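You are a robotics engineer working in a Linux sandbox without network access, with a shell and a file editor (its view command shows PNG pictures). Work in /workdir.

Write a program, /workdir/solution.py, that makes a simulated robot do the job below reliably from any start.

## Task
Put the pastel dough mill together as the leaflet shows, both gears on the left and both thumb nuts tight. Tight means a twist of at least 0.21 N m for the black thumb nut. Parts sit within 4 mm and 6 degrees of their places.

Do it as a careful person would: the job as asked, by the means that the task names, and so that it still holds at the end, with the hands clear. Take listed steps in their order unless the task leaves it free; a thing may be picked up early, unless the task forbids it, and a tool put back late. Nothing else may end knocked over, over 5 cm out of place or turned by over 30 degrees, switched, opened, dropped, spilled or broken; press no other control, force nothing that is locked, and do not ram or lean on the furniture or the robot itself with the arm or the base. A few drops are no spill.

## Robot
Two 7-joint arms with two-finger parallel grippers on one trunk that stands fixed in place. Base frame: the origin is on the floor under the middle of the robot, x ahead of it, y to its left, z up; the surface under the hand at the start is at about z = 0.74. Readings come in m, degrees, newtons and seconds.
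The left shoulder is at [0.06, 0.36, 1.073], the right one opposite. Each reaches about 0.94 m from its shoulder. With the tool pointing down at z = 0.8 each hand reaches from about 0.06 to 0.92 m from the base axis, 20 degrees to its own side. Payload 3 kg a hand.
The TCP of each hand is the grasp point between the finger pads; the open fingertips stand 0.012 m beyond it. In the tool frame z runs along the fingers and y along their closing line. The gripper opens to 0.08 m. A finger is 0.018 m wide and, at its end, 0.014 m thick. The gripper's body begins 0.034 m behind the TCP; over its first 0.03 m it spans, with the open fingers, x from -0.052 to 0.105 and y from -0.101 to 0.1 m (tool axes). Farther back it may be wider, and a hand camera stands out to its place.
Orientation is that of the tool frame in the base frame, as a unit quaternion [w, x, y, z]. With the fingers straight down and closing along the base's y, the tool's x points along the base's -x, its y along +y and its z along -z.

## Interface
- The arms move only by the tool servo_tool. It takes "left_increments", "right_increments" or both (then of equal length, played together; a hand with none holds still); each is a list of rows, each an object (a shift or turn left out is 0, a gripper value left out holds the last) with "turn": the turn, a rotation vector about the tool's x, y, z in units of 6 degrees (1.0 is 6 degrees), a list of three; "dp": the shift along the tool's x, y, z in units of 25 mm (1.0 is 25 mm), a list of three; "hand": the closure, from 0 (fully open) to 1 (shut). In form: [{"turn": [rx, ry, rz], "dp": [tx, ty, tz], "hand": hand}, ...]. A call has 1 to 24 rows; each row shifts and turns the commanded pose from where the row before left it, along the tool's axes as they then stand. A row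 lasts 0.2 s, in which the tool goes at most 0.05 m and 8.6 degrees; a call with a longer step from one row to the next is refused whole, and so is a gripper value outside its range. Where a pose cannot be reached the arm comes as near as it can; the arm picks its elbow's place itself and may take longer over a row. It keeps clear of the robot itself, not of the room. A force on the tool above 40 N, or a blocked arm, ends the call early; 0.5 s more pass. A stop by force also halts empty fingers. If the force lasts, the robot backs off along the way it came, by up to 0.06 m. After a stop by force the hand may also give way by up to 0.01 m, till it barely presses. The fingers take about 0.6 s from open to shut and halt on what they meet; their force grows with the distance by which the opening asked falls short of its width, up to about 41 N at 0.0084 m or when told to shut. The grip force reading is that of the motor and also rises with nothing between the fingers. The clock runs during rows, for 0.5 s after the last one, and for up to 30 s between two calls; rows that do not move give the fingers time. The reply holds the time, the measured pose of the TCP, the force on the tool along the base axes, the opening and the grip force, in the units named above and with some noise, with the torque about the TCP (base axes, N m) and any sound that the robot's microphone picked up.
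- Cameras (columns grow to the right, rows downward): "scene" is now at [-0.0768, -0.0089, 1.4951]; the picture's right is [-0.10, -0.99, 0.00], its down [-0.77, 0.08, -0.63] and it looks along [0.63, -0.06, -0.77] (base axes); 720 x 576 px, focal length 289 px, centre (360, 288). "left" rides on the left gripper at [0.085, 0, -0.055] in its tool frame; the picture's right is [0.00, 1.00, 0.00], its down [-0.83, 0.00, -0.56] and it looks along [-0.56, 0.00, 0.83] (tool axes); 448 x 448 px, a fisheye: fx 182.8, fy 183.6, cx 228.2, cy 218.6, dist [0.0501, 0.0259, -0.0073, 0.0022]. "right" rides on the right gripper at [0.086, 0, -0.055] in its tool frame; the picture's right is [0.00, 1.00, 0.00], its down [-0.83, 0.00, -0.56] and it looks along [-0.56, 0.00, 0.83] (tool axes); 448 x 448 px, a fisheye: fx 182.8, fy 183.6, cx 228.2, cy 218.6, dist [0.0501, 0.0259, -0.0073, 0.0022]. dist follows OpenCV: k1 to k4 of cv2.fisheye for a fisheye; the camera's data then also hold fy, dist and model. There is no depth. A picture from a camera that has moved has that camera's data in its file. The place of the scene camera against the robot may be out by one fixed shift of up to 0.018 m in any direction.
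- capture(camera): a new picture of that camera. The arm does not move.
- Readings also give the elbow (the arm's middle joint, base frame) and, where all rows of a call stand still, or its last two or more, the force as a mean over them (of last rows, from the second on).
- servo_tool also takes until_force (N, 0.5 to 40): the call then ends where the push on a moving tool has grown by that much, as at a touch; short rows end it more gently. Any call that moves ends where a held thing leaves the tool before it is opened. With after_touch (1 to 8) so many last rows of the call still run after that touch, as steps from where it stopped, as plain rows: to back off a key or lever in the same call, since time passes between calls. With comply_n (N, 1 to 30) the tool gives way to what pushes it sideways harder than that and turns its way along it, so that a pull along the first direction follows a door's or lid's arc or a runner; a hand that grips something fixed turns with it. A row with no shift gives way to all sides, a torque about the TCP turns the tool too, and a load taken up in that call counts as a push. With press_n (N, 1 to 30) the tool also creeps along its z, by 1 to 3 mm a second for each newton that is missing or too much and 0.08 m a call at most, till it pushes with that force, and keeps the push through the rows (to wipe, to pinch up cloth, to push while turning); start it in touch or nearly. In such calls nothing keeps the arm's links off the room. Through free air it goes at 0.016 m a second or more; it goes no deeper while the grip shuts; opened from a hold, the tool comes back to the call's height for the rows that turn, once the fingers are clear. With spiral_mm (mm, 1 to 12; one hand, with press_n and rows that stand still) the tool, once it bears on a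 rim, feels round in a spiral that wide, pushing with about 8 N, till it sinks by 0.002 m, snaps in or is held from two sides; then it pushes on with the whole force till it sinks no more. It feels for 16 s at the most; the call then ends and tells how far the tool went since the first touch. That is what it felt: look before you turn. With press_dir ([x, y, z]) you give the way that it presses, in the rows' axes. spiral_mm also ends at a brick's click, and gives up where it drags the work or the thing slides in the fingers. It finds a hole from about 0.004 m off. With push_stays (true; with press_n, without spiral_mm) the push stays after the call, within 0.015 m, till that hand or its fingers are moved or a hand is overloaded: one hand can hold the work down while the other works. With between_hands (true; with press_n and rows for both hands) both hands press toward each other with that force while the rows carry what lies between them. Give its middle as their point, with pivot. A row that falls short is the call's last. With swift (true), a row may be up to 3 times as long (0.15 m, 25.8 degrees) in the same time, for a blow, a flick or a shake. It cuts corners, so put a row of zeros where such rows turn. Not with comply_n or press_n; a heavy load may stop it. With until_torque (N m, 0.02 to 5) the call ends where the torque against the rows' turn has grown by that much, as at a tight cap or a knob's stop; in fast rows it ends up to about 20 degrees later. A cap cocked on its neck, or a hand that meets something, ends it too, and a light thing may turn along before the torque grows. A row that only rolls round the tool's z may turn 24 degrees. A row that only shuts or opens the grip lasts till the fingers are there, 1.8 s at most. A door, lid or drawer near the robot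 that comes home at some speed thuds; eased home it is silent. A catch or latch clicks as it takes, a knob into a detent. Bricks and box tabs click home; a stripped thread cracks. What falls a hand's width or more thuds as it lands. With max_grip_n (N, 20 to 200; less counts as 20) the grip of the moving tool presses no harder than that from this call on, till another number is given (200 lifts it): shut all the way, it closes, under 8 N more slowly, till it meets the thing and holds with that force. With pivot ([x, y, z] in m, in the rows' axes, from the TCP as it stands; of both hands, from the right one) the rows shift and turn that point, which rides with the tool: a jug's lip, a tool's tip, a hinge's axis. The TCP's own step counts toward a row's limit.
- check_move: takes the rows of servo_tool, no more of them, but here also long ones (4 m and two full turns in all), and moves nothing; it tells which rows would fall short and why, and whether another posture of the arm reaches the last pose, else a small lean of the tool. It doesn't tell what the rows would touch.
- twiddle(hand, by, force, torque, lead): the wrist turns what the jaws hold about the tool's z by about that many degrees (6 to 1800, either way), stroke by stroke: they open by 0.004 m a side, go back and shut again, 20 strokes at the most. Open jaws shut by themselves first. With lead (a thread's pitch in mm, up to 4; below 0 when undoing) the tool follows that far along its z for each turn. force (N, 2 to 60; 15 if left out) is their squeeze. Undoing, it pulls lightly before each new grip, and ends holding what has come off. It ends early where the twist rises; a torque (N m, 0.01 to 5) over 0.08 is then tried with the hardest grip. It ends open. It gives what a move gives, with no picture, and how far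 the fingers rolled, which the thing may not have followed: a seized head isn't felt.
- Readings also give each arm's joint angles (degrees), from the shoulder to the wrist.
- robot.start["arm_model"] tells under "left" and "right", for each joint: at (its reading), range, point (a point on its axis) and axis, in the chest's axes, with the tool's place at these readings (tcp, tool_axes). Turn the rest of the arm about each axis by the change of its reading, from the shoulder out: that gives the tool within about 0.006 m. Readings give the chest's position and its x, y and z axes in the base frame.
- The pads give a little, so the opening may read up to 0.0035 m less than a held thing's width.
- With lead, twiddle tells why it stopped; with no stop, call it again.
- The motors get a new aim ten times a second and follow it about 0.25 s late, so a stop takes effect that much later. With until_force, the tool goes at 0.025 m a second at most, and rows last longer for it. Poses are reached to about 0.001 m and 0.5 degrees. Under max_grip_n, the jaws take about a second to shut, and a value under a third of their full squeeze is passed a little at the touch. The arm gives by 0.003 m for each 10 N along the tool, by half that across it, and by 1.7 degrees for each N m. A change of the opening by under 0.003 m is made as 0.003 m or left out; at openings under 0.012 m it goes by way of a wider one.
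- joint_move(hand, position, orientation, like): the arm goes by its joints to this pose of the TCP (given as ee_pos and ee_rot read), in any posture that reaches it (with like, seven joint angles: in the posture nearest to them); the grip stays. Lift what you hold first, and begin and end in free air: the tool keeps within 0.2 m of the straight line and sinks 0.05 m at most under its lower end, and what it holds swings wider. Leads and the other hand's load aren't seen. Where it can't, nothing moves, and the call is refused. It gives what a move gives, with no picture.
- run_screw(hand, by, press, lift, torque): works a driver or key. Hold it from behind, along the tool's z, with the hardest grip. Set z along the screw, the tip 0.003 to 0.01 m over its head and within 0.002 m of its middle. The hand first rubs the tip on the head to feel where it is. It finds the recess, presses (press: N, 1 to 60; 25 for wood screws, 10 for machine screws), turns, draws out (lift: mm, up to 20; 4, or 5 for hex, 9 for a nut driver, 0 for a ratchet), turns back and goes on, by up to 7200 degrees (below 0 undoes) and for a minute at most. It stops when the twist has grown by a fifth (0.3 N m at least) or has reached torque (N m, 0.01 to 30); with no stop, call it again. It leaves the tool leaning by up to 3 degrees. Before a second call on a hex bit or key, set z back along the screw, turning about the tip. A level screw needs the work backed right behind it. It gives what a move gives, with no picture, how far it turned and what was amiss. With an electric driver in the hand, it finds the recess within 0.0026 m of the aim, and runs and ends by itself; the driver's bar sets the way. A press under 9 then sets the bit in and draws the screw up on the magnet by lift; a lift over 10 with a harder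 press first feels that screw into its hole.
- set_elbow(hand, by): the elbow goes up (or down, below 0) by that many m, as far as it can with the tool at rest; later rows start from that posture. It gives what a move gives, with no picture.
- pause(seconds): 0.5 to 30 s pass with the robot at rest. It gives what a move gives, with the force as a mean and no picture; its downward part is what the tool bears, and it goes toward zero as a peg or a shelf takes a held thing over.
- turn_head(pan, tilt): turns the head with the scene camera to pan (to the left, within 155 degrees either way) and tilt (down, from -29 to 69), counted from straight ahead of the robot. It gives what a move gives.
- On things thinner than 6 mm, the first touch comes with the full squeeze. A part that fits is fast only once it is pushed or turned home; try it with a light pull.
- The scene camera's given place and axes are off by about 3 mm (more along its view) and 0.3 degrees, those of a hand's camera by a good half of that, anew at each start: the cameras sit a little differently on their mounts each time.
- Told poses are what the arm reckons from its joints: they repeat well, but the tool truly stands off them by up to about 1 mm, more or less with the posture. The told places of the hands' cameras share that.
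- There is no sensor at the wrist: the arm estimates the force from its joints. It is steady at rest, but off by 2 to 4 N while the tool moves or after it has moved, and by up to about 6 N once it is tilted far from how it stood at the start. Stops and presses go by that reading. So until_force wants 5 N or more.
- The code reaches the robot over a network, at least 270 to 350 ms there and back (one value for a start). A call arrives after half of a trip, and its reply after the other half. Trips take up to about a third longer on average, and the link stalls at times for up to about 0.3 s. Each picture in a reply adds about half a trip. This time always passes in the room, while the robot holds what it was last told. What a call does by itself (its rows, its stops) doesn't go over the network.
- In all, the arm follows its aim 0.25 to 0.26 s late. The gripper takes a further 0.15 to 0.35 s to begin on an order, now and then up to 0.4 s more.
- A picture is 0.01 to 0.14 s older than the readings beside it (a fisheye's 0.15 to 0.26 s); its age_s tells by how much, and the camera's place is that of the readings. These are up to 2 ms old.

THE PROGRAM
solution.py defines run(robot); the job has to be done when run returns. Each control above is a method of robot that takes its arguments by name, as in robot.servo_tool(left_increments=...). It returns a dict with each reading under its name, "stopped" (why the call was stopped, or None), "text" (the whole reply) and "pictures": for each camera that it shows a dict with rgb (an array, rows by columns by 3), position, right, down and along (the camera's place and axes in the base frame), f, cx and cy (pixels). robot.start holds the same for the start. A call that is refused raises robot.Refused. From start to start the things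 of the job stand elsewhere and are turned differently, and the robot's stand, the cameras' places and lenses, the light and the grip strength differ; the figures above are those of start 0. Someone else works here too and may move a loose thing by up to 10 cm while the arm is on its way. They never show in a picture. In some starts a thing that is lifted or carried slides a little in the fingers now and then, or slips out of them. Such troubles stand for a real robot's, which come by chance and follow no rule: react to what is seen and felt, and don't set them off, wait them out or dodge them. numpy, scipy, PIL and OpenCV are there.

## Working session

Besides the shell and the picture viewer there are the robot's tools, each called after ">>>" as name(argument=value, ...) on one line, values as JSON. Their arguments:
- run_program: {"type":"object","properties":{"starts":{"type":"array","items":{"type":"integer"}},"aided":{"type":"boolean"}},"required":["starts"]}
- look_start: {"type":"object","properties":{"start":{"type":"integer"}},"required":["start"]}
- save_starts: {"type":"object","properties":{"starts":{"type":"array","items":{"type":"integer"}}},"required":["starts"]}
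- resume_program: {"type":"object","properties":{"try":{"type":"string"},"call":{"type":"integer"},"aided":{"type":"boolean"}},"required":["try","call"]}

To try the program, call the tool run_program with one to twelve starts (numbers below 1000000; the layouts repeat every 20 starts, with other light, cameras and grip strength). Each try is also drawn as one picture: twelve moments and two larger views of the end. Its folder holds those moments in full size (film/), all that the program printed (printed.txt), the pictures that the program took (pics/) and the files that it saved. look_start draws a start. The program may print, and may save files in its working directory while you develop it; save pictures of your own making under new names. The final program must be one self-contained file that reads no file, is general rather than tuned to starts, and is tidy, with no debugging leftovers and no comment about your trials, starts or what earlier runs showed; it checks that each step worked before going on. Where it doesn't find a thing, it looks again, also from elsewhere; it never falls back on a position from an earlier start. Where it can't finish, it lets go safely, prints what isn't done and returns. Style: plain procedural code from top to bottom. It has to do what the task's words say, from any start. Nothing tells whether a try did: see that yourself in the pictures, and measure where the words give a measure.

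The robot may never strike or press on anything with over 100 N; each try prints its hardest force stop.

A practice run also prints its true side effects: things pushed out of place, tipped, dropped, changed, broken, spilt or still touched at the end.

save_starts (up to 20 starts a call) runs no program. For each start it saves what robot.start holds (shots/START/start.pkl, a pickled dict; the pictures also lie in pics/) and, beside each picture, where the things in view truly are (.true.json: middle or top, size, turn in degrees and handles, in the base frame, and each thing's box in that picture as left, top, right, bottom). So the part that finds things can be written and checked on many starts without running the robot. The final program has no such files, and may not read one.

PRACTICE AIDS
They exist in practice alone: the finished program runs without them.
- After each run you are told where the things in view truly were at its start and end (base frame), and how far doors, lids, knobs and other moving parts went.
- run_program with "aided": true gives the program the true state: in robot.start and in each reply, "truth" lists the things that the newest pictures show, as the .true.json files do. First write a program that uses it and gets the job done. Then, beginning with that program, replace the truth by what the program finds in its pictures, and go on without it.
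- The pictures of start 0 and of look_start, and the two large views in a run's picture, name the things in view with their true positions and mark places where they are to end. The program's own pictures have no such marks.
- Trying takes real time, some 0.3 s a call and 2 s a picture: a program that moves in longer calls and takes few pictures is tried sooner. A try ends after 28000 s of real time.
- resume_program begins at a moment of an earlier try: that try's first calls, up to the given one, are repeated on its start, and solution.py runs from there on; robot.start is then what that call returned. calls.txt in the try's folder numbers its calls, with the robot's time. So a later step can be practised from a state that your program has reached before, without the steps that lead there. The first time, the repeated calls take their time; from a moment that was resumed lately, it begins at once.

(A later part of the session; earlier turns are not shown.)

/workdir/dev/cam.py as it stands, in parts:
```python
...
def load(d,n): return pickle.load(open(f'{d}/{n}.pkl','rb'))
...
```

```bash
cd /workdir && cat dev/x6.py dev/layouts.py dev/show.py && python3 dev/layouts.py | head -60; ls viz; ls runs/007_start0 runs/008_start0 | head -200 | tr '\n' ' '
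```

```text
def run(robot):
    init(robot)
    import io,contextlib
    F=np.array([558.1,-50.45,0])
    def W(p): return np.array(p,float)/1000+[0,0,0.74]
    def go(h,p,yaw=None,step=0.04,fine=0,**kw):
        R=Rz(yaw)@DOWN if yaw is not None else S[h+'R']; S[h+'R']=R
        errs=[]
        for i in range(fine+1):
            with contextlib.redirect_stdout(io.StringIO()): r=move(h,W(p),R,step,**kw)
            e=(pose(h)[0]-W(p))*1000; errs.append(np.round(e,1).tolist())
            if r['stopped']: print('  STOP',p,r['stopped'],e)
            if np.abs(e).max()<0.25 or r['stopped']: break
        if fine: print('  fine',errs)
        return r
    def grip(h,w,**kw):
        r=servo(h,[{'hand':float(np.clip(1-w/80,0,1))}]*1,**kw); print('  grip',w,r[h+'_width'],r[h+'_finger_force'],r['clock'],r['text'].split('clock')[0]); return r
    def pick(h,name,p,yaw,w):
        print(name)
        go(h,[p[0],p[1],200],yaw); grip(h,w); snap(h,name+'_a')
        go(h,[p[0],p[1],p[2]+50]); pause(); snap(h,name+'_b')
        go(h,[p[0],p[1],p[2]],step=0.01,fine=1,until_force=10); snap(h,name+'_c')
        grip(h,0); pause(); snap(h,name+'_d')
        go(h,[p[0],p[1],200],step=0.025); r=pause(); print('  F',r[h+'_wrist_force'],r[h+'_wrist_torque'],r[h+'_width']); snap(h,name+'_e')
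    def place(h,name,p,yaw,zh,w,via=None):
        p=F+p
        if via is not None: go(h,[p[0],p[1],200],via)
        go(h,[p[0],p[1],200],yaw)
        go(h,[p[0],p[1],zh],step=0.02,fine=3); snap(h,name+'_f')
        r=go(h,p,step=0.005,until_force=8); print('  down',np.round((pose(h)[0]-W(p))*1000,1),r[h+'_wrist_force'],r['clock'])
        snap(h,name+'_g')
        if w is None: return
        grip(h,w); r=pause(); print('  ',r['text'].split('clock')[0]); snap(h,name+'_h')
        go(h,[p[0],p[1],200],step=0.015); pause(); snap(h,name+'_i')
    go('right',[350,-500,310],0)
    a=np.radians(-84.8)
    pick('left','pan',[371.9-12*np.cos(a),303.7-12*np.sin(a),20],-84.8,76)
    place('left','pan',[0,12,26.5],-90,160,66)
    pick('left','bb0',[490.25,194.7,22],34.6-90,40); place('left','bb0',[0,75,113],0,152,34)
    pick('left','bb1',[546,167,22],28-90,40); place('left','bb1',[0,-75,113],0,152,34)
    go('left',[350,500,310],0)
    a=np.radians(97.2); c=np.array([667.1,-99.8])+(-17+12)*np.array([np.cos(a),np.sin(a)])
    pick('right','hw',[c[0],c[1],26.5],97.2-180,60); place('right','hw',[0,-12,60],90,150,56)
    go('right',[350,-500,310],0)
    pick('left','sp0',[400.95,182,38],-155.6+90,40); place('left','sp0',[0,75,113],0,168,34)
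    pick('left','sp1',[521,374,38],-116+90,40); place('left','sp1',[0,-75,113],0,168,34)
    go('left',[350,500,310],0)
    a=np.radians(-78.35); c=np.array([471.2,-295.2])+(6.5+12)*np.array([np.cos(a),np.sin(a)])
    pick('right','pr',[c[0],c[1],39.5],-78.35+180,60); place('right','pr',[0,-12,102],90,150,56)
    go('right',[350,-500,310],0)
    pick('left','tb0',[599,285.6,19],7.6-90,40); place('left','tb0',[0,75,121.5],0,150,34)
    pick('left','tb1',[632,180,19],-107+90,40); place('left','tb1',[0,-75,121.5],0,150,34)
    pick('left','tp',[429.2,-52.8,19],-90.6,76); place('left','tp',[0,0,131],-90,154,72)
    go('left',[350,500,310],0)
    for k,(p,q) in enumerate([([390.9,-191.1,24.5],[22,-75,0]),([369,-409,24.5],[-22,75,0])]):
        pick('right','nut%d'%k,p,0,50); place('right','nut%d'%k,np.array(q)+[0,0,158],0,172,None)
        for i in range(4):
            r=robot.twiddle(hand='right',by=1800,force=15,torque=0.3,lead=1.25); S['r']=r
            print('  tw',r['stopped'],r['text'].split('clock')[0],r['clock'],r['right_ee_pos'],r['right_width']); snap('right','nut%d_t%d'%(k,i))
            if r['stopped'] or i>=1: break
        p=pose('right')[0]*1000
        go('right',[p[0],p[1],220]); pause(); snap('right','nut%d_i'%k)
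    go('right',[350,-500,310],0)
import json, pickle, numpy as np, cv2
ims=[]
for s in range(20):
    seen={}
    for c in ['scene','left','right']:
        t=json.load(open(f'shots/{s}/pics/000_{c}.true.json'))
        for th in t['things']:
            seen[(th['name'],tuple(th['centre']))]=th
    d=pickle.load(open(f'shots/{s}/start.pkl','rb'))
    print('--- start',s, d['left_ee_pos'], d['right_ee_pos'], d['chest position'], d['head pan, tilt'], d['pictures']['scene']['f'], d['pictures']['left']['f'])
    print('; '.join(f"{k[0]} {th['centre']} {th['yaw']:.0f}"+(f" t{th['tilt']}" if th['tilt'] else '') for k,th in sorted(seen.items())))
    im=d['pictures']['scene']['rgb'][130:400,100:620]
    ims.append(im)
for k in range(2):
    rows=[np.hstack(ims[k*10+i*2:k*10+i*2+2]) for i in range(5)]
    cv2.imwrite(f'viz/layouts{k}.png',np.vstack(rows)[:,:,::-1])
import pickle,cv2,sys,numpy as np
# usage: show.py out dir scale crop names...
out,d,sc,crop=sys.argv[1],sys.argv[2],float(sys.argv[3]),int(sys.argv[4])
ims=[]
for n in sys.argv[5:]:
    p=pickle.load(open(f'{d}/{n}.pkl','rb'))['pic']
    im=p['rgb'][218-crop:218+crop,228-crop:228+crop][::-1,::-1,::-1]
    im=cv2.resize(im,None,fx=sc,fy=sc,interpolation=cv2.INTER_CUBIC)
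    im=np.clip(255*(im/220.)**0.8,0,255).astype(np.uint8)
    cv2.putText(im,n,(5,20),0,0.7,(0,255,255),2)
    ims.append(im)
c=2 if len(ims)<=4 else 3
if len(ims)==1:c=1
while len(ims)%c: ims.append(ims[0]*0)
cv2.imwrite(out,np.vstack([np.hstack(ims[i:i+c]) for i in range(0,len(ims),c)]))
--- start 0 [0.5829, 0.2545, 1.0492] [0.5617, -0.3372, 1.064] [0.0, -0.0001, 1.073] [-5.9, 50.8] 289.3 182.8
black thumb nut [0.369, -0.409, 0.752] -163; black thumb nut [0.391, -0.191, 0.752] -162; bottom bearing [0.49, 0.195, 0.751] 35; bottom bearing [0.546, 0.167, 0.751] 28; flour pan [0.372, 0.304, 0.751] -85; hand wheel roller [0.667, -0.099, 0.769] 97 t4; leaflet [0.797, 0.285, 0.873] -94; plain roller [0.471, -0.295, 0.78] -78; roller rest [0.511, -0.293, 0.761] -78; spacer block [0.401, 0.182, 0.761] -156; spacer block [0.521, 0.374, 0.761] -116; top bearing [0.599, 0.286, 0.761] 8; top bearing [0.632, 0.18, 0.761] -107; top plate [0.429, -0.052, 0.758] -91; wooden rest [0.429, -0.052, 0.747] -91
--- start 1 [0.6034, 0.2034, 1.0724] [0.4496, -0.2498, 1.0887] [-0.0001, 0.0001, 1.073] [-0.1, 48.6] 280.9 182.8
black thumb nut [0.474, -0.219, 0.752] 86; black thumb nut [0.48, -0.31, 0.752] -69; bottom bearing [0.427, 0.25, 0.751] -124; bottom bearing [0.559, 0.123, 0.751] -72; flour pan [0.596, 0.276, 0.751] 98; hand wheel roller [0.747, -0.181, 0.769] 59 t4; leaflet [0.955, 0.196, 0.873] -89; plain roller [0.543, -0.357, 0.78] -89; roller rest [0.583, -0.363, 0.761] -89; spacer block [0.618, 0.157, 0.761] 93; spacer block [0.724, -0.015, 0.761] -142; top bearing [0.5, 0.221, 0.761] 77; top bearing [0.516, 0.41, 0.761] 142; top plate [0.453, -0.076, 0.758] -84; wooden rest [0.453, -0.076, 0.747] -84
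--- start 2 [0.5774, 0.1579, 1.0655] [0.4733, -0.2289, 1.1378] [0.0001, 0.0001, 1.0731] [3.3, 52.5] 318.4 182.8
black thumb nut [0.307, -0.26, 0.752] 155; black thumb nut [0.395, -0.254, 0.752] 141; bottom bearing [0.379, 0.086, 0.751] -148; bottom bearing [0.516, 0.177, 0.751] 80; flour pan [0.514, 0.334, 0.751] 178; hand wheel roller [0.679, -0.29, 0.773] 173 t7; leaflet [0.83, 0.277, 0.873] -84; plain roller [0.516, -0.236, 0.78] -111; roller rest [0.551, -0.256, 0.761] -111; spacer block [0.331, 0.302, 0.761] -86; spacer block [0.611, 0.125, 0.761] 120; top bearing [0.313, 0.239, 0.761] -15; top bearing [0.501, 0.251, 0.761] 100; top plate [0.382, -0.119, 0.758] -85; wooden rest [0.382, -0.119, 0.747] -85
--- start 3 [0.4742, 0.1966, 1.1422] [0.468, -0.214, 1.1316] [0.0, -0.0001, 1.073] [-2.0, 52.6] 303.8 182.8
black thumb nut [0.347, -0.161, 0.752] -141; black thumb nut [0.384, -0.284, 0.752] -55; bottom bearing [0.592, -0.118, 0.751] 179; bottom bearing [0.62, 0.283, 0.751] -67; flour pan [0.501, 0.368, 0.751] -82; hand wheel roller [0.609, -0.281, 0.777] 58 t1; plain roller [0.453, -0.273, 0.78] -89; roller rest [0.493, -0.279, 0.761] -89; spacer block [0.33, 0.171, 0.761] -118; spacer block [0.511, 0.202, 0.761] 177; top bearing [0.437, 0.255, 0.761] 25; top bearing [0.652, -0.06, 0.761] 80; top plate [0.377, 0.04, 0.758] -81; wooden rest [0.377, 0.04, 0.747] -81
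--- start 4 [0.4671, 0.2296, 1.1128] [0.5292, -0.2864, 1.0674] [-0.0, -0.0, 1.0731] [3.0, 51.7] 269.3 182.8
black thumb nut [0.308, -0.134, 0.752] -136; black thumb nut [0.398, -0.144, 0.752] -172; bottom bearing [0.408, 0.21, 0.751] -28; bottom bearing [0.629, 0.053, 0.751] -97; flour pan [0.511, 0.312, 0.751] -130; hand wheel roller [0.677, -0.085, 0.769] 25 t4; leaflet [0.815, 0.241, 0.873] -97; plain roller [0.431, -0.277, 0.78] -88; roller rest [0.471, -0.282, 0.761] -88; spacer block [0.285, -0.051, 0.761] 20; spacer block [0.626, 0.407, 0.761] -89; top bearing [0.337, 0.281, 0.761] 119; top bearing [0.344, 0.215, 0.761] 79; top plate [0.374, 0.045, 0.758] -108; wooden rest [0.374, 0.045, 0.747] -108
--- start 5 [0.5538, 0.2805, 1.0913] [0.6256, -0.2115, 1.0523] [0.0, -0.0, 1.0731] [-0.4, 52.3] 305.2 182.8
black thumb nut [0.291, -0.085, 0.752] 3; black thumb nut [0.31, -0.162, 0.752] -60; bottom bearing [0.399, 0.362, 0.751] 27; bottom bearing [0.526, 0.449, 0.751] 129; flour pan [0.5, 0.249, 0.751] 178; hand wheel roller [0.626, -0.039, 0.769] 41 t4; leaflet [0.824, 0.336, 0.873] -101; plain roller [0.403, -0.244, 0.78] -83; roller rest [0.444, -0.246, 0.761] -83; spacer block [0.342, 0.372, 0.761] -20; spacer block [0.367, 0.184, 0.761] -80; top bearing [0.382, 0.236, 0.761] -131; top bearing [0.64, 0.285, 0.761] 27; top plate [0.367, 0.035, 0.758] -91
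--- start 6 [0.6127, 0.1881, 1.0624] [0.5654, -0.2302, 1.0555] [-0.0, 0.0, 1.0729] [3.9, 47.3] 279.5 182.8
black thumb nut [0.471, -0.299, 0.752] -115; black thumb nut [0.487, -0.193, 0.752] -178; bottom bearing [0.519, 0.27, 0.751] 133; bottom bearing [0.787, 0.058, 0.751] -36; flour pan [0.524, 0.367, 0.751] 61; hand wheel roller [0.682, -0.239, 0.78] -55; leaflet [0.91, 0.318, 0.873] -86; plain roller [0.602, -0.265, 0.78] -55; roller rest [0.639, -0.248, 0.761] -55; spacer block [0.448, 0.02, 0.761] -112; spacer block [0.605, 0.212, 0.761] 173; top bearing [0.637, 0.281, 0.761] -68; top bearing [0.649, 0.378, 0.761] -170; top plate [0.525, 0.05, 0.758] -90; wooden rest [0.525, 0.05, 0.747] -90
--- start 7 [0.5541, 0.2116, 1.0706] [0.5251, -0.2253, 1.1064] [0.0001, 0.0002, 1.0729] [0.3, 50.6] 340.8 182.8
black thumb nut [0.432, -0.211, 0.752] -148; black thumb nut [0.47, -0.094, 0.752] 169; bottom bearing [0.511, 0.265, 0.751] -175; bottom bearing [0.557, 0.214, 0.751] 99; flour pan [0.574, 0.37, 0.751] 100; hand wheel roller [0.646, -0.269, 0.78] -106; leaflet [0.809, 0.326, 0.873] -90; plain roller [0.576, -0.225, 0.78] -106; roller rest [0.613, -0.242, 0.761] -106; spacer block [0.485, 0.367, 0.761] 150; spacer block [0.626, 0.211, 0.761] -103; top bearing [0.365, 0.237, 0.761] 103; top bearing [0.422, 0.219, 0.761] -140; top plate [0.424, 0.086, 0.758] -85; wooden rest [0.424, 0.086, 0.747] -85
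--- start 8 [0.513, 0.2492, 1.1047] [0.4952, -0.1575, 1.1068] [-0.0, 0.0001, 1.073] [6.2, 49.0] 332.2 182.8
black thumb nut [0.458, -0.239, 0.752] 72; black thumb nut [0.511, -0.149, 0.752] 81; bottom bearing [0.616, 0.481, 0.751] 93; bottom bearing [0.738, -0.03, 0.751] 34; flour pan [0.736, 0.403, 0.751] -37; hand wheel roller [0.712, -0.195, 0.78] -83; plain roller [0.629, -0.182, 0.78] -83; roller rest [0.67, -0.184, 0.761] -83; spacer block [0.411, 0.235, 0.761] 51; spacer block [0.59, 0.225, 0.761] -147; top bearing [0.427, 0.334, 0.761] -80; top bearing [0.66, 0.228, 0.761] -53; top plate [0.439, 0.024, 0.758] -80; wooden rest [0.439, 0.024, 0.747] -80
--- start 9 [0.6192, 0.2347, 1.0569] [0.4792, -0.2566, 1.0517] [-0.0002, 0.0, 1.0728] [2.0, 50.5] 347.2 182.8
black thumb nut [0.402, -0.17, 0.752] -12; black thumb nut [0.457, -0.161, 0.752] -79; bottom bearing [0.524, 0.321, 0.751] -104; bottom bearing [0.603, 0.264, 0.751] 80; flour pan [0.396, 0.261, 0.751] -107; hand wheel roller [0.776, -0.096, 0.769] -124 t4; leaflet [0.849, 0.285, 0.873] -83; plain roller [0.509, -0.3, 0.78] -96; roller rest [0.548, -0.31, 0.761] -96; spacer block [0.341, 0.112, 0.761] 110; spacer block [0.62, 0.153, 0.761] 93; top bearing [0.498, 0.269, 0.761] 173; top bearing [0.557, 0.46, 0.761] -102; top plate [0.424, 0.038, 0.758] -101; wooden rest [0.424, 0.038, 0.747] -101
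--- start 10 [0.4062, 0.0587, 1.0759] [0.4599, -0.3216, 1.1313] [0.0, 0.0, 1.0731] [0.1, 53.6] 327.3 182.8
black thumb nut [0.266, -0.261, 0.752] -26; black thumb nut [0.364, -0.438, 0.752] 84; bottom bearing [0.28, 0.181, 0.751] -126; bottom bearing [0.391, 0.24, 0.751] -124; flour pan [0.5, 0.148, 0.751] 112; hand wheel roller [0.619, -0.144, 0.769] 77 t4; plain roller [0.398, -0.308, 0.78] -90; roller rest [0.438, -0.315, 0.761] -90; spacer block [0.353, 0.393, 0.761] 162; spacer block [0.598, 0.098, 0.761] -1; top bearing [0.341, 0.05, 0.761] 120; top bearing [0.387, 0.185, 0.761] -177; top plate [0.322, -0.084, 0.758] -78; wooden rest [0.322, -0.084, 0.747] -78
--- start 11 [0.5016, 0.2449, 1.15] [0.6169, -0.2696, 1.0813] [-0.0002, 0.0, 1.073] [-4.1, 44.7] 321.0 182.8
black thumb nut [0.463, -0.23, 0.752] 90; black thumb nut [0.471, -0.381, 0.752] 27; bottom bearing [0.454, 0.088, 0.751] -116; bottom bearing [0.61, 0.184, 0.751] 80; flour pan [0.656, 0.33, 0.751] -144; hand wheel roller [0.778, -0.106, 0.769] -173 t4; plain roller [0.577, -0.29, 0.78] -97; roller rest [0.616, -0.301, 0.761] -97; spacer block [0.456, 0.276, 0.761] -81; spacer block [0.711, 0.231, 0.761] 167; top bearing [0.481, 0.354, 0.761] -59; top bearing [0.528, 0.176, 0.761] 155; top plate [0.482, -0.071, 0.758] -92; wooden rest [0.482, -0.071, 0.747] -92
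--- start 12 [0.6196, 0.1189, 1.1108] [0.4649, -0.3047, 1.1453] [-0.0001, 0.0, 1.073] [1.0, 53.5] 308.3 182.8
black thumb nut [0.272, -0.323, 0.752] 102; black thumb nut [0.317, -0.236, 0.752] 13; bottom bearing [0.338, 0.105, 0.751] -53; bottom bearing [0.484, 0.141, 0.751] -35; flour pan [0.46, 0.236, 0.751] 28; hand wheel roller [0.677, -0.348, 0.769] 66 t4; leaflet [0.766, 0.14, 0.873] -86; plain roller [0.389, -0.315, 0.78] -91; roller rest [0.429, -0.322, 0.761] -91; spacer block [0.252, 0.102, 0.761] -43; spacer block [0.327, 0.245, 0.761] 24; top bearing [0.3, 0.312, 0.761] -81; top bearing [0.582, 0.122, 0.761] 91; top plate [0.287, -0.075, 0.758] -108
--- start 13 [0.5814, 0.0997, 1.0495] [0.4612, -0.2299, 1.1296] [-0.0, 0.0, 1.0731] [-6.3, 51.1] 279.2 182.8
black thumb nut [0.369, -0.436, 0.752] -137; black thumb nut [0.39, -0.355, 0.752] -52; bottom bearing [0.363, 0.147, 0.751] 68; bottom bearing [0.686, -0.1, 0.751] 62; flour pan [0.507, 0.357, 0.751] 90; hand wheel roller [0.67, -0.267, 0.769] 75 t4; leaflet [0.801, 0.213, 0.873] -92; plain roller [0.466, -0.322, 0.78] -81; roller rest [0.507, -0.322, 0.761] -81; spacer block [0.531, 0.105, 0.761] 158; spacer block [0.557, 0.186, 0.761] 114; top bearing [0.339, 0.05, 0.761] 14; top bearing [0.643, 0.068, 0.761] 53; top plate [0.419, -0.05, 0.758] -100; wooden rest [0.419, -0.05, 0.747] -100
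--- start 14 [0.5463, 0.1002, 1.1522] [0.4685, -0.3732, 1.1435] [0.0001, 0.0002, 1.0731] [-6.6, 53.4] 355.0 182.8
black thumb nut [0.266, -0.344, 0.752] -151; black thumb nut [0.296, -0.268, 0.752] -163; bottom bearing [0.391, 0.323, 0.751] -105; bottom bearing [0.404, 0.215, 0.751] -77; flour pan [0.61, -0.112, 0.751] -175; hand wheel roller [0.597, -0.298, 0.769] -106 t4; leaflet [0.712, 0.261, 0.873] -89; plain roller [0.388, -0.278, 0.78] -78; roller rest [0.429, -0.276, 0.761] -78; spacer block [0.382, 0.104, 0.761] -87; spacer block [0.485, 0.25, 0.761] 8; top bearing [0.457, 0.3, 0.761] 75; top bearing [0.563, 0.317, 0.761] 136; top plate [0.301, -0.029, 0.758] -76
--- start 15 [0.4073, 0.0521, 1.1038] [0.5276, -0.3555, 1.0445] [-0.0, 0.0001, 1.0731] [-7.4, 50.5] 277.3 182.8
black thumb nut [0.432, -0.42, 0.752] -24; black thumb nut [0.45, -0.233, 0.752] -92; bottom bearing [0.425, 0.214, 0.751] -146; bottom bearing [0.564, 0.111, 0.751] 130; flour pan [0.559, 0.28, 0.751] 174; hand wheel roller [0.722, -0.333, 0.773] -155 t7; plain roller [0.562, -0.374, 0.78] -69; roller rest [0.602, -0.366, 0.761] -69; spacer block [0.361, 0.284, 0.761] -46; spacer block [0.673, 0.204, 0.761] -132; top bearing [0.395, 0.126, 0.761] 110; top bearing [0.463, 0.116, 0.761] -46; top plate [0.39, -0.059, 0.758] -80; wooden rest [0.39, -0.059, 0.747] -80
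--- start 16 [0.5563, 0.3315, 1.1358] [0.5303, -0.1686, 1.1447] [0.0001, -0.0, 1.073] [3.9, 55.1] 321.7 182.8
black thumb nut [0.264, -0.154, 0.752] 116; black thumb nut [0.304, -0.224, 0.752] 50; bottom bearing [0.386, 0.368, 0.751] -107; bottom bearing [0.448, 0.443, 0.751] 163; flour pan [0.577, 0.296, 0.751] 121; hand wheel roller [0.561, 0.051, 0.769] 94 t19; leaflet [0.756, 0.342, 0.873] -91; plain roller [0.42, -0.243, 0.78] -91; roller rest [0.46, -0.25, 0.761] -91; spacer block [0.313, 0.28, 0.761] -45; spacer block [0.374, 0.285, 0.761] -132; top bearing [0.317, 0.23, 0.761] -75; top bearing [0.334, 0.436, 0.761] 73; top plate [0.307, 0.036, 0.758] -109
--- start 17 [0.6412, 0.2647, 1.0795] [0.5254, -0.2225, 1.1331] [0.0001, 0.0, 1.073] [2.7, 47.2] 277.2 182.8
black thumb nut [0.456, -0.265, 0.752] -69; black thumb nut [0.456, -0.09, 0.752] -114; bottom bearing [0.426, 0.401, 0.751] -132; bottom bearing [0.609, 0.272, 0.751] 45; flour pan [0.75, 0.292, 0.751] -98; hand wheel roller [0.845, -0.111, 0.769] -44 t4; leaflet [0.929, 0.334, 0.873] -93; plain roller [0.538, -0.13, 0.78] -90; roller rest [0.578, -0.136, 0.761] -90; spacer block [0.495, 0.327, 0.761] 85; spacer block [0.6, 0.456, 0.761] -77; top bearing [0.439, 0.25, 0.761] 110; top bearing [0.56, 0.33, 0.761] -30; top plate [0.454, 0.1, 0.758] -93; wooden rest [0.454, 0.1, 0.747] -93
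--- start 18 [0.4069, 0.0548, 1.1005] [0.6005, -0.307, 1.1466] [0.0, 0.0001, 1.0731] [-9.4, 53.2] 276.0 182.8
black thumb nut [0.318, -0.381, 0.752] -91; black thumb nut [0.323, -0.254, 0.752] 86; bottom bearing [0.565, 0.002, 0.751] -71; bottom bearing [0.603, -0.11, 0.751] 123; flour pan [0.582, 0.177, 0.751] -120; hand wheel roller [0.676, -0.247, 0.769] -9 t4; plain roller [0.401, -0.261, 0.78] -87; roller rest [0.441, -0.265, 0.761] -87; spacer block [0.345, 0.106, 0.761] 132; spacer block [0.474, 0.26, 0.761] 88; top bearing [0.342, 0.253, 0.761] 175; top bearing [0.409, 0.265, 0.761] -9; top plate [0.286, -0.035, 0.758] -110; wooden rest [0.286, -0.035, 0.747] -110
--- start 19 [0.3327, 0.0462, 1.1395] [0.5964, -0.3376, 1.0745] [-0.0002, -0.0, 1.0728] [1.0, 54.5] 372.6 182.8
black thumb nut [0.255, -0.331, 0.752] 74; black thumb nut [0.32, -0.182, 0.752] 175; bottom bearing [0.296, 0.331, 0.751] 144; bottom bearing [0.527, 0.38, 0.751] -39; flour pan [0.506, 0.134, 0.751] 176; hand wheel roller [0.604, -0.269, 0.78] -113; plain roller [0.54, -0.216, 0.78] -113; roller rest [0.574, -0.237, 0.761] -113; spacer block [0.456, 0.285, 0.761] -73; spacer block [0.571, -0.063, 0.761] 72; top bearing [0.252, 0.269, 0.761] 88; top bearing [0.26, 0.155, 0.761] 18; top plate [0.306, -0.002, 0.758] -61; wooden rest [0.306, -0.002, 0.747] -61
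a.png
b.png
black_thumb_nut.png
bottom_bearing.png
c.png
flour_pan.png
hand_wheel_roller.png
layouts0.png
layouts1.png
plain_roller.png
spacer_block.png
top_bearing.png
top_plate.png
runs/007_start0: calls.txt film film.png pics printed.txt sl0.pkl sl1.pkl sl2.pkl sl3.pkl solution.py sr0.pkl sr1.pkl sr2.pkl sr3.pkl truth0.pkl  runs/008_start0: bb0_a.pkl bb0_b.pkl bb0_c.pkl bb0_d.pkl bb0_e.pkl bb0_f.pkl bb0_g.pkl bb0_h.pkl bb0_i.pkl bb1_a.pkl bb1_b.pkl bb1_c.pkl bb1_d.pkl bb1_e.pkl bb1_f.pkl bb1_g.pkl bb1_h.pkl bb1_i.pkl calls.txt film film.png hw_a.pkl hw_b.pkl hw_c.pkl hw_d.pkl hw_e.pkl hw_f.pkl hw_g.pkl hw_h.pkl hw_i.pkl nut0_a.pkl nut0_b.pkl nut0_c.pkl nut0_d.pkl nut0_e.pkl nut0_f.pkl nut0_g.pkl nut0_i.pkl nut0_t0.pkl nut0_t1.pkl nut1_a.pkl nut1_b.pkl nut1_c.pkl nut1_d.pkl nut1_e.pkl nut1_f.pkl nut1_g.pkl nut1_i.pkl nut1_t0.pkl nut1_t1.pkl pan_a.pkl pan_b.pkl pan_c.pkl pan_d.pkl pan_e.pkl pan_f.pkl pan_g.pkl pan_h.pkl pan_i.pkl pics pr_a.pkl pr_b.pkl pr_c.pkl pr_d.pkl pr_e.pkl pr_f.pkl pr_g.pkl pr_h.pkl pr_i.pkl printed.txt solution.py sp0_a.pkl sp0_b.pkl sp0_c.pkl sp0_d.pkl sp0_e.pkl sp0_f.pkl sp0_g.pkl sp0_h.pkl sp0_i.pkl sp1_a.pkl sp1_b.pkl sp1_c.pkl sp1_d.pkl sp1_e.pkl sp1_f.pkl sp1_g.pkl sp1_h.pkl sp1_i.pkl tb0_a.pkl tb0_b.pkl tb0_c.pkl tb0_d.pkl tb0_e.pkl tb0_f.pkl tb0_g.pkl tb0_h.pkl tb0_i.pkl tb1_a.pkl tb1_b.pkl tb1_c.pkl tb1_d.pkl tb1_e.pkl tb1_f.pkl tb1_g.pkl tb1_h.pkl tb1_i.pkl tp_a.pkl tp_b.pkl tp_c.pkl tp_d.pkl tp_e.pkl tp_f.pkl tp_g.pkl tp_h.pkl tp_i.pkl 
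```

View /workdir/start0/pics/000_scene.png

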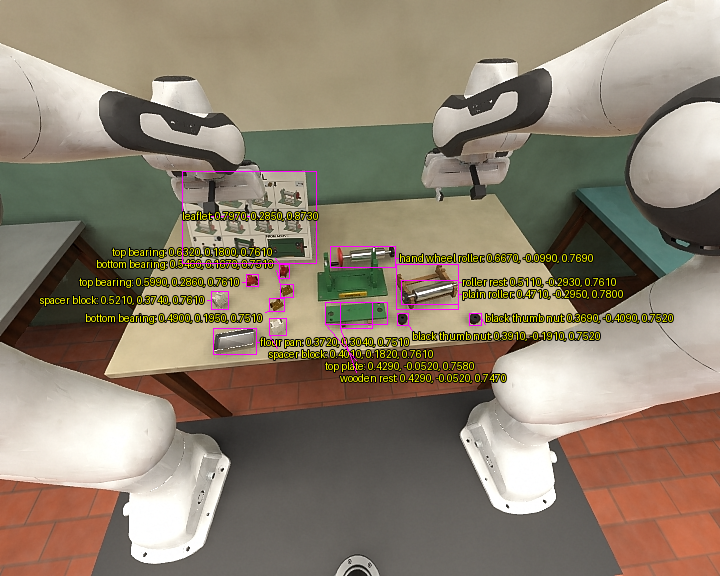

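```bash
cd /workdir && python3 dev/show.py viz/a.png runs/007_start0 1.1 218 sl0 sl1 sl2 sr0 sr1 sr3 && cat dev/x7.py && tail -30 runs/009_start0/printed.txt | cut -c1-300
```

```text
def run(robot):
    init(robot)
    import io,contextlib
    t0=time.time()
    move('right',[0.40,-0.6,1.08],DOWN)
    move('left',[0.558,0.025,0.97],DOWN)
    h='left'; p,R=pose(h); cmd=np.array([0.558,0.025,0.97])
    def step(d,n=1,still=0,**kw):
        d=np.array(d)/1000; cmd[:]+=d
        r=servo(h,[{'dp':list(DOWN.T@d/n/0.025)}]*n+[{'dp':[0,0,0]}]*still,**kw)
        p,R=pose(h); print(np.round(d*1000,1),n,still,kw,np.round((p-cmd)*1000,1),np.round(np.degrees(Rot.from_matrix(R@DOWN.T).as_rotvec()),2),r['clock'])
    for i in range(4): step([0,0,0])
    for i in range(5): step([0,0,-2])
    for i in range(4): step([0,0,-3],3,until_force=8)
    for i in range(4): step([0.3,0,0])
    for i in range(4): step([-0.3,0,0])
    for i in range(4): step([0,0.3,0],1,3)
    for i in range(3): step([0,0,10],2,3)
    for i in range(3): step([0,0,-10],2,3)
    for i in range(2): pause(1); print(np.round((pose(h)[0]-cmd)*1000,1))
    print('real',time.time()-t0)
    move('left',[0.33,0.42,1.0],DOWN); print(S['r']['left_joint angles'])
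    move('left',[0.52,0.2,1.0],DOWN); print(S['r']['left_joint angles'])
    r=robot.set_elbow(hand='left',by=0.3); S['r']=r; print(r['left_joint angles'],r['left_ee_pos'],r['left_ee_rot'],r['clock'],[k for k in r if not k.startswith(('left_','right_'))])
    step([0,0,0])
    move('left',[0.40,0.62,1.1],DOWN); print(S['r']['left_joint angles'])
    move('left',[0.52,0.2,1.0],DOWN); print(S['r']['left_joint angles'])
    move('left',[0.40,0.62,1.1],DOWN)
    move('right',[0.25,0.27,1.0],Rz(60)@DOWN); print(S['r']['right_joint angles'])
    move('right',[0.25,0.27,0.85],Rz(60)@DOWN); print(S['r']['right_joint angles'],[k for k in S['r'] if not k.startswith(('left_','right_'))])
    robot.capture(camera='scene')
[-0.3  0.   0. ] 1 0 {} [ 0.1 -0.3  0.4] [0. 0. 0.] 26.7
[-0.3  0.   0. ] 1 0 {} [ 0.4 -0.3  0.5] [0. 0. 0.] 27.7
[0.  0.3 0. ] 1 3 {} [ 0.4 -0.6  0.5] [0. 0. 0.] 29.3
[0.  0.3 0. ] 1 3 {} [0.7 0.1 0.3] [0. 0. 0.] 30.9
[0.  0.3 0. ] 1 3 {} [ 0.7 -0.2  0.3] [0. 0. 0.] 32.5
[0.  0.3 0. ] 1 3 {} [ 0.7 -0.5  0.3] [0. 0. 0.] 34.2
[ 0.  0. 10.] 2 3 {} [-0.2 -0.5  0.2] [0. 0. 0.] 36.0
[ 0.  0. 10.] 2 3 {} [ 0.1 -0.7 -0.1] [0. 0. 0.] 37.8
[ 0.  0. 10.] 2 3 {} [ 0.8 -0.6  0.2] [0. 0. 0.] 39.7
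[  0.   0. -10.] 2 3 {} [-0.2 -0.2  0.3] [0. 0. 0.] 41.6
[  0.   0. -10.] 2 3 {} [ 0.7 -0.3 -0.2] [0. 0. 0.] 43.5
[  0.   0. -10.] 2 3 {} [-0.3 -0.3  0.3] [0. 0. 0.] 45.3
[-0.3 -0.3  0.3]
[-0.3 -0.3  0.3]
real 31.951013326644897
move left [0.33 0.42 1.  ] err [0.7 0.  0.4] [0. 0. 0.] t 52.9 F [-0.5, -1.6, -1.5] pics []
[-3.4, -48.2, -10.3, 170.4, -9.1, 57.7, -5.5]
move left [0.52 0.2  1.  ] err [ 0.2 -0.6  0. ] [0. 0. 0.] t 56.0 F [-0.5, 0.8, -0.6] pics []
[12.1, -5.0, 7.0, 135.7, 0.8, 49.3, 18.6]
[12.1, -5.1, 7.0, 135.7, 0.8, 49.3, 18.6] [0.5202, 0.1995, 1.0001] [0.0, 0.0, 1.0, 0.0] 57.3 ['stopped', 'text', 'clock', 'left hand out of reach, approached as far as the arm can', 'chest position', 'chest axes', 'head pan, tilt', 'pictures']
[0. 0. 0.] 1 0 {} [-37.8 173.3  52.1] [0. 0. 0.] 58.2
move left [0.4  0.62 1.1 ] err [ 0.6 -0.8  0. ] [0.   0.   0.11] t 62.2 F [-0.7, 0.3, -0.5] pics []
[-8.6, -24.7, -25.9, 137.2, -11.6, 65.7, -27.7]
move left [0.52 0.2  1.  ] err [1.  0.2 0.1] [-0.23  0.11  0.  ] t 65.4 F [-1.1, -0.2, -1.6] pics []
[12.0, -4.9, 7.2, 135.5, 0.6, 49.5, 18.7]
move left [0.4  0.62 1.1 ] err [-1.6  0.7 -2. ] [0.23 0.   0.11] t 68.6 F [-0.1, -1.2, 1.0] pics []
move right [0.25 0.27 1.  ] err [ 0.2 -0.5 -1.1] [0.18 0.37 0.25] t 74.0 F [0.4, -3.1, -0.9] pics []
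[40.5, 28.2, 38.4, 97.1, -19.6, 62.0, 25.3]
move right [0.25 0.27 0.85] err [-1.   1.8  0.9] [-0.1  -0.06 -0.16] t 75.6 F [1.2, -1.3, -1.0] pics []
[45.2, 40.4, 31.5, 100.9, -27.7, 46.5, 29.8] ['stopped', 'text', 'clock', "right joints allow a turn about the tool's z of", 'chest position', 'chest axes', 'head pan, tilt', 'pictures']
```

View /workdir/viz/layouts0.png

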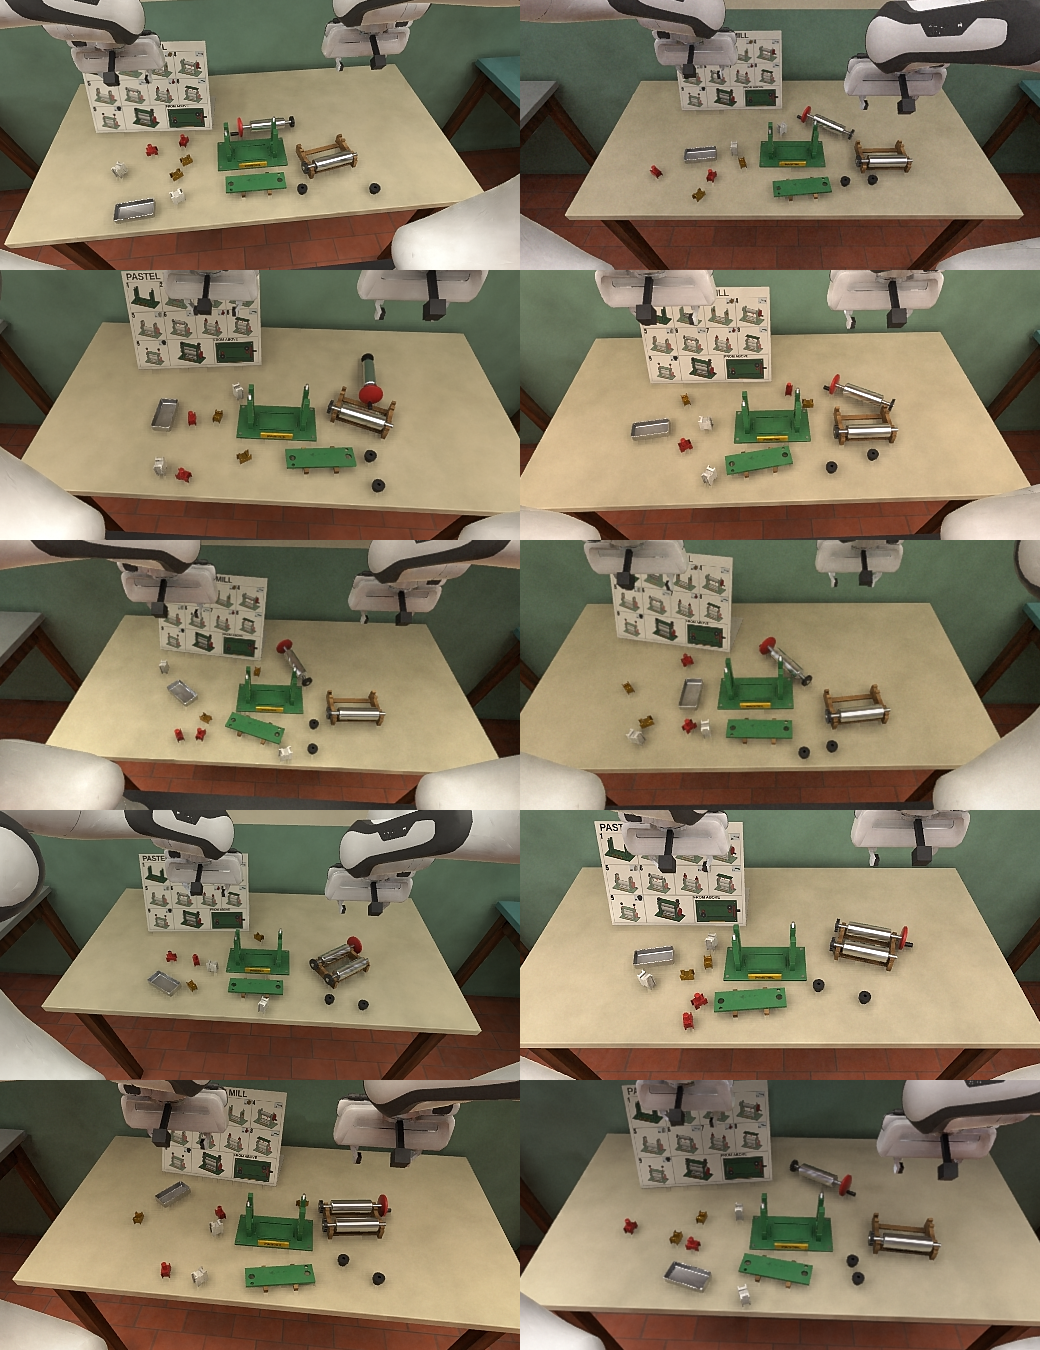

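View /workdir/viz/a.png

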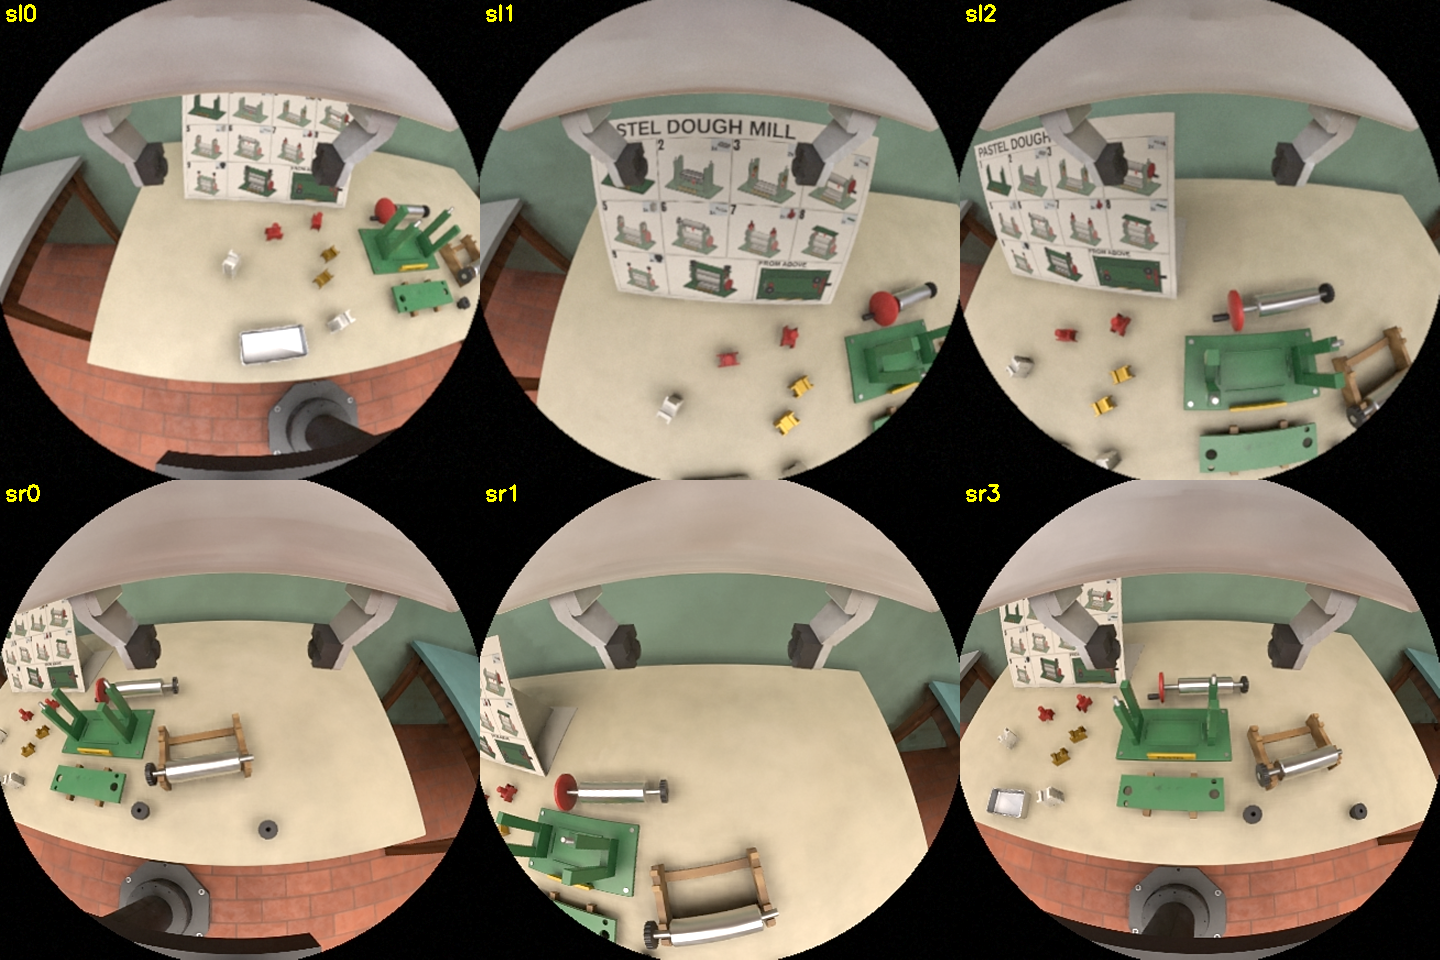

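```bash
cd /workdir && python3 dev/show.py viz/a.png runs/008_start0 2.0 110 bb0_b bb0_e bb0_f sp0_b tb0_b nut0_f pan_e pr_f tp_f && grep -n "STOP" runs/008_start0/printed.txt | cut -c1-200; python3 - <<'E'
import pickle
d=pickle.load(open('/workdir/shots/0/start.pkl','rb'))
print([k for k in d]); print(d['arm_model']['left']); print({k:(v if k!='rgb' else 0) for k,v in d['pictures']['left'].items()})
print(open('/workdir/shots/0/pics/000_left.true.json').read()[:900])
E
```

```text
7:  STOP [558.1  -38.45  26.5 ] stopped in row 3 (left hand): the force on the tool changed by as much as was asked; the commanded pose now lies on the row's line, as far along as the tool got [ 0.9  
31:  STOP [np.float64(667.7266661678216), np.float64(-104.76057350657238), 76.5] stopped in row 4 (right hand): the force on the tool passed its limit at 72 N (the readings are from after the stop); t
32:  STOP [np.float64(667.7266661678216), np.float64(-104.76057350657238), 26.5] stopped in row 2 (right hand): the force on the tool changed by as much as was asked; the commanded pose now lies on th
45:  STOP [np.float64(558.1), np.float64(24.549999999999997), 200] stopped in row 3 (left hand): the held thing left the tool; the commanded pose is now the measured one [-107.3   107.25    0.4 ]
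54:  STOP [521, 374, 200] stopped in row 7 (left hand): the held thing left the tool; the commanded pose is now the measured one [-0.5  0.3 -9.1]
91:  STOP [429.2, -52.8, 200] stopped in row 8 (left hand): the held thing left the tool; the commanded pose is now the measured one [ -0.1   0.3 -14.3]
103:  STOP [ 580.1  -125.45  158.  ] stopped in row 3 (right hand): the force on the tool changed by as much as was asked; the commanded pose now lies on the row's line, as far along as the tool got [
113:  STOP [536.1   24.55 158.  ] stopped in row 3 (right hand): the force on the tool changed by as much as was asked; the commanded pose now lies on the row's line, as far along as the tool got [-0.
['stopped', 'text', 'clock', 'left_ee_pos', 'left_ee_rot', 'left_wrist_force', 'left_wrist_torque', 'left_width', 'left_finger_force', 'left_joint angles', 'left_elbow', 'right_ee_pos', 'right_ee_rot', 'right_wrist_force', 'right_wrist_torque', 'right_width', 'right_finger_force', 'right_joint angles', 'right_elbow', 'chest position', 'chest axes', 'head pan, tilt', 'pictures', 'arm_model']
{'at': [8.07, -1.12, 3.33, 123.23, 0.07, 57.9, 11.33], 'range': [[-164.0, 164.0], [-99.0, 99.0], [-164.0, 164.0], [6.0, 174.0], [-164.0, 164.0], [-33.0, 179.0], [-209.0, 119.0]], 'point': [[0.06, 0.36, 0.0], [0.06, 0.36, 0.0], [0.0539, 0.3609, 0.3159], [0.1347, 0.3446, 0.3175], [0.4966, 0.2718, 0.1833], [0.4966, 0.2718, 0.1833], [0.5829, 0.2545, 0.0763]], 'axis': [[0.0, 0.0, -1.0], [0.1403, 0.9901, 0.0], [0.0193, -0.0027, -0.9998], [0.1975, 0.9803, 0.0011], [-0.8305, 0.1667, 0.5315], [0.1969, 0.9804, 0.0], [0.0002, -0.0001, 1.0]], 'slides': [False, False, False, False, False, False, False], 'tcp': [0.5829, 0.2545, -0.0237], 'tool_axes': [[-1.0, 0.0004, 0.0002], [0.0004, 1.0, 0.0001], [-0.0002, 0.0001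, -1.0]]}
{'position': array([0.4981, 0.2541, 1.1041]), 'right': array([5.0e-04, 1.0e+00, 1.1e-03]), 'down': array([ 0.8272, -0.001 ,  0.5619]), 'along': array([ 5.619e-01,  6.000e-04, -8.272e-01]), 'f': 182.8, 'cx': 228.2, 'cy': 218.6, 'fy': 183.6, 'dist': array([ 0.0501,  0.0259, -0.0073,  0.0022]), 'model': 'fisheye', 'age_s': 0.186, 'rgb': 0}
{"time_s": 0.0, "things": [{"name": "flour pan", "centre": [0.372, 0.304, 0.751], "size": [0.11, 0.056, 0.022], "yaw": -85.0, "tilt": 0, "foot_top_z": [0.74, 0.762], "box": [223, 15, 300, 60]}, {"name": "bottom bearing", "centre": [0.49, 0.195, 0.751], "size": [0.021, 0.036, 0.022], "yaw": 35.0, "tilt": 0, "foot_top_z": [0.74, 0.762], "box": [182, 92, 208, 115]}, {"name": "bottom bearing", "centre": [0.546, 0.167, 0.751], "size": [0.021, 0.036, 0.022], "yaw": 28.0, "tilt": 0, "foot_top_z": [0.74, 0.762], "box": [169, 124, 195, 145]}, {"name": "hand wheel roller", "centre": [0.667, -0.099, 0.769], "size": [0.234, 0.069, 0.069], "yaw": 97.0, "tilt": 4, "foot_top_z": [0.725, 0.812], "box": [53, 177, 126, 212]}, {"name": "spacer block", "centre": [0.401, 0.182, 0.761], "size": [0.021, 0.036, 0.042], "yaw": -156.0, "tilt": 0, "foot_top_z": [0.74, 0.782], "box": [166, 37, 201, 66]}, {"name": "
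```

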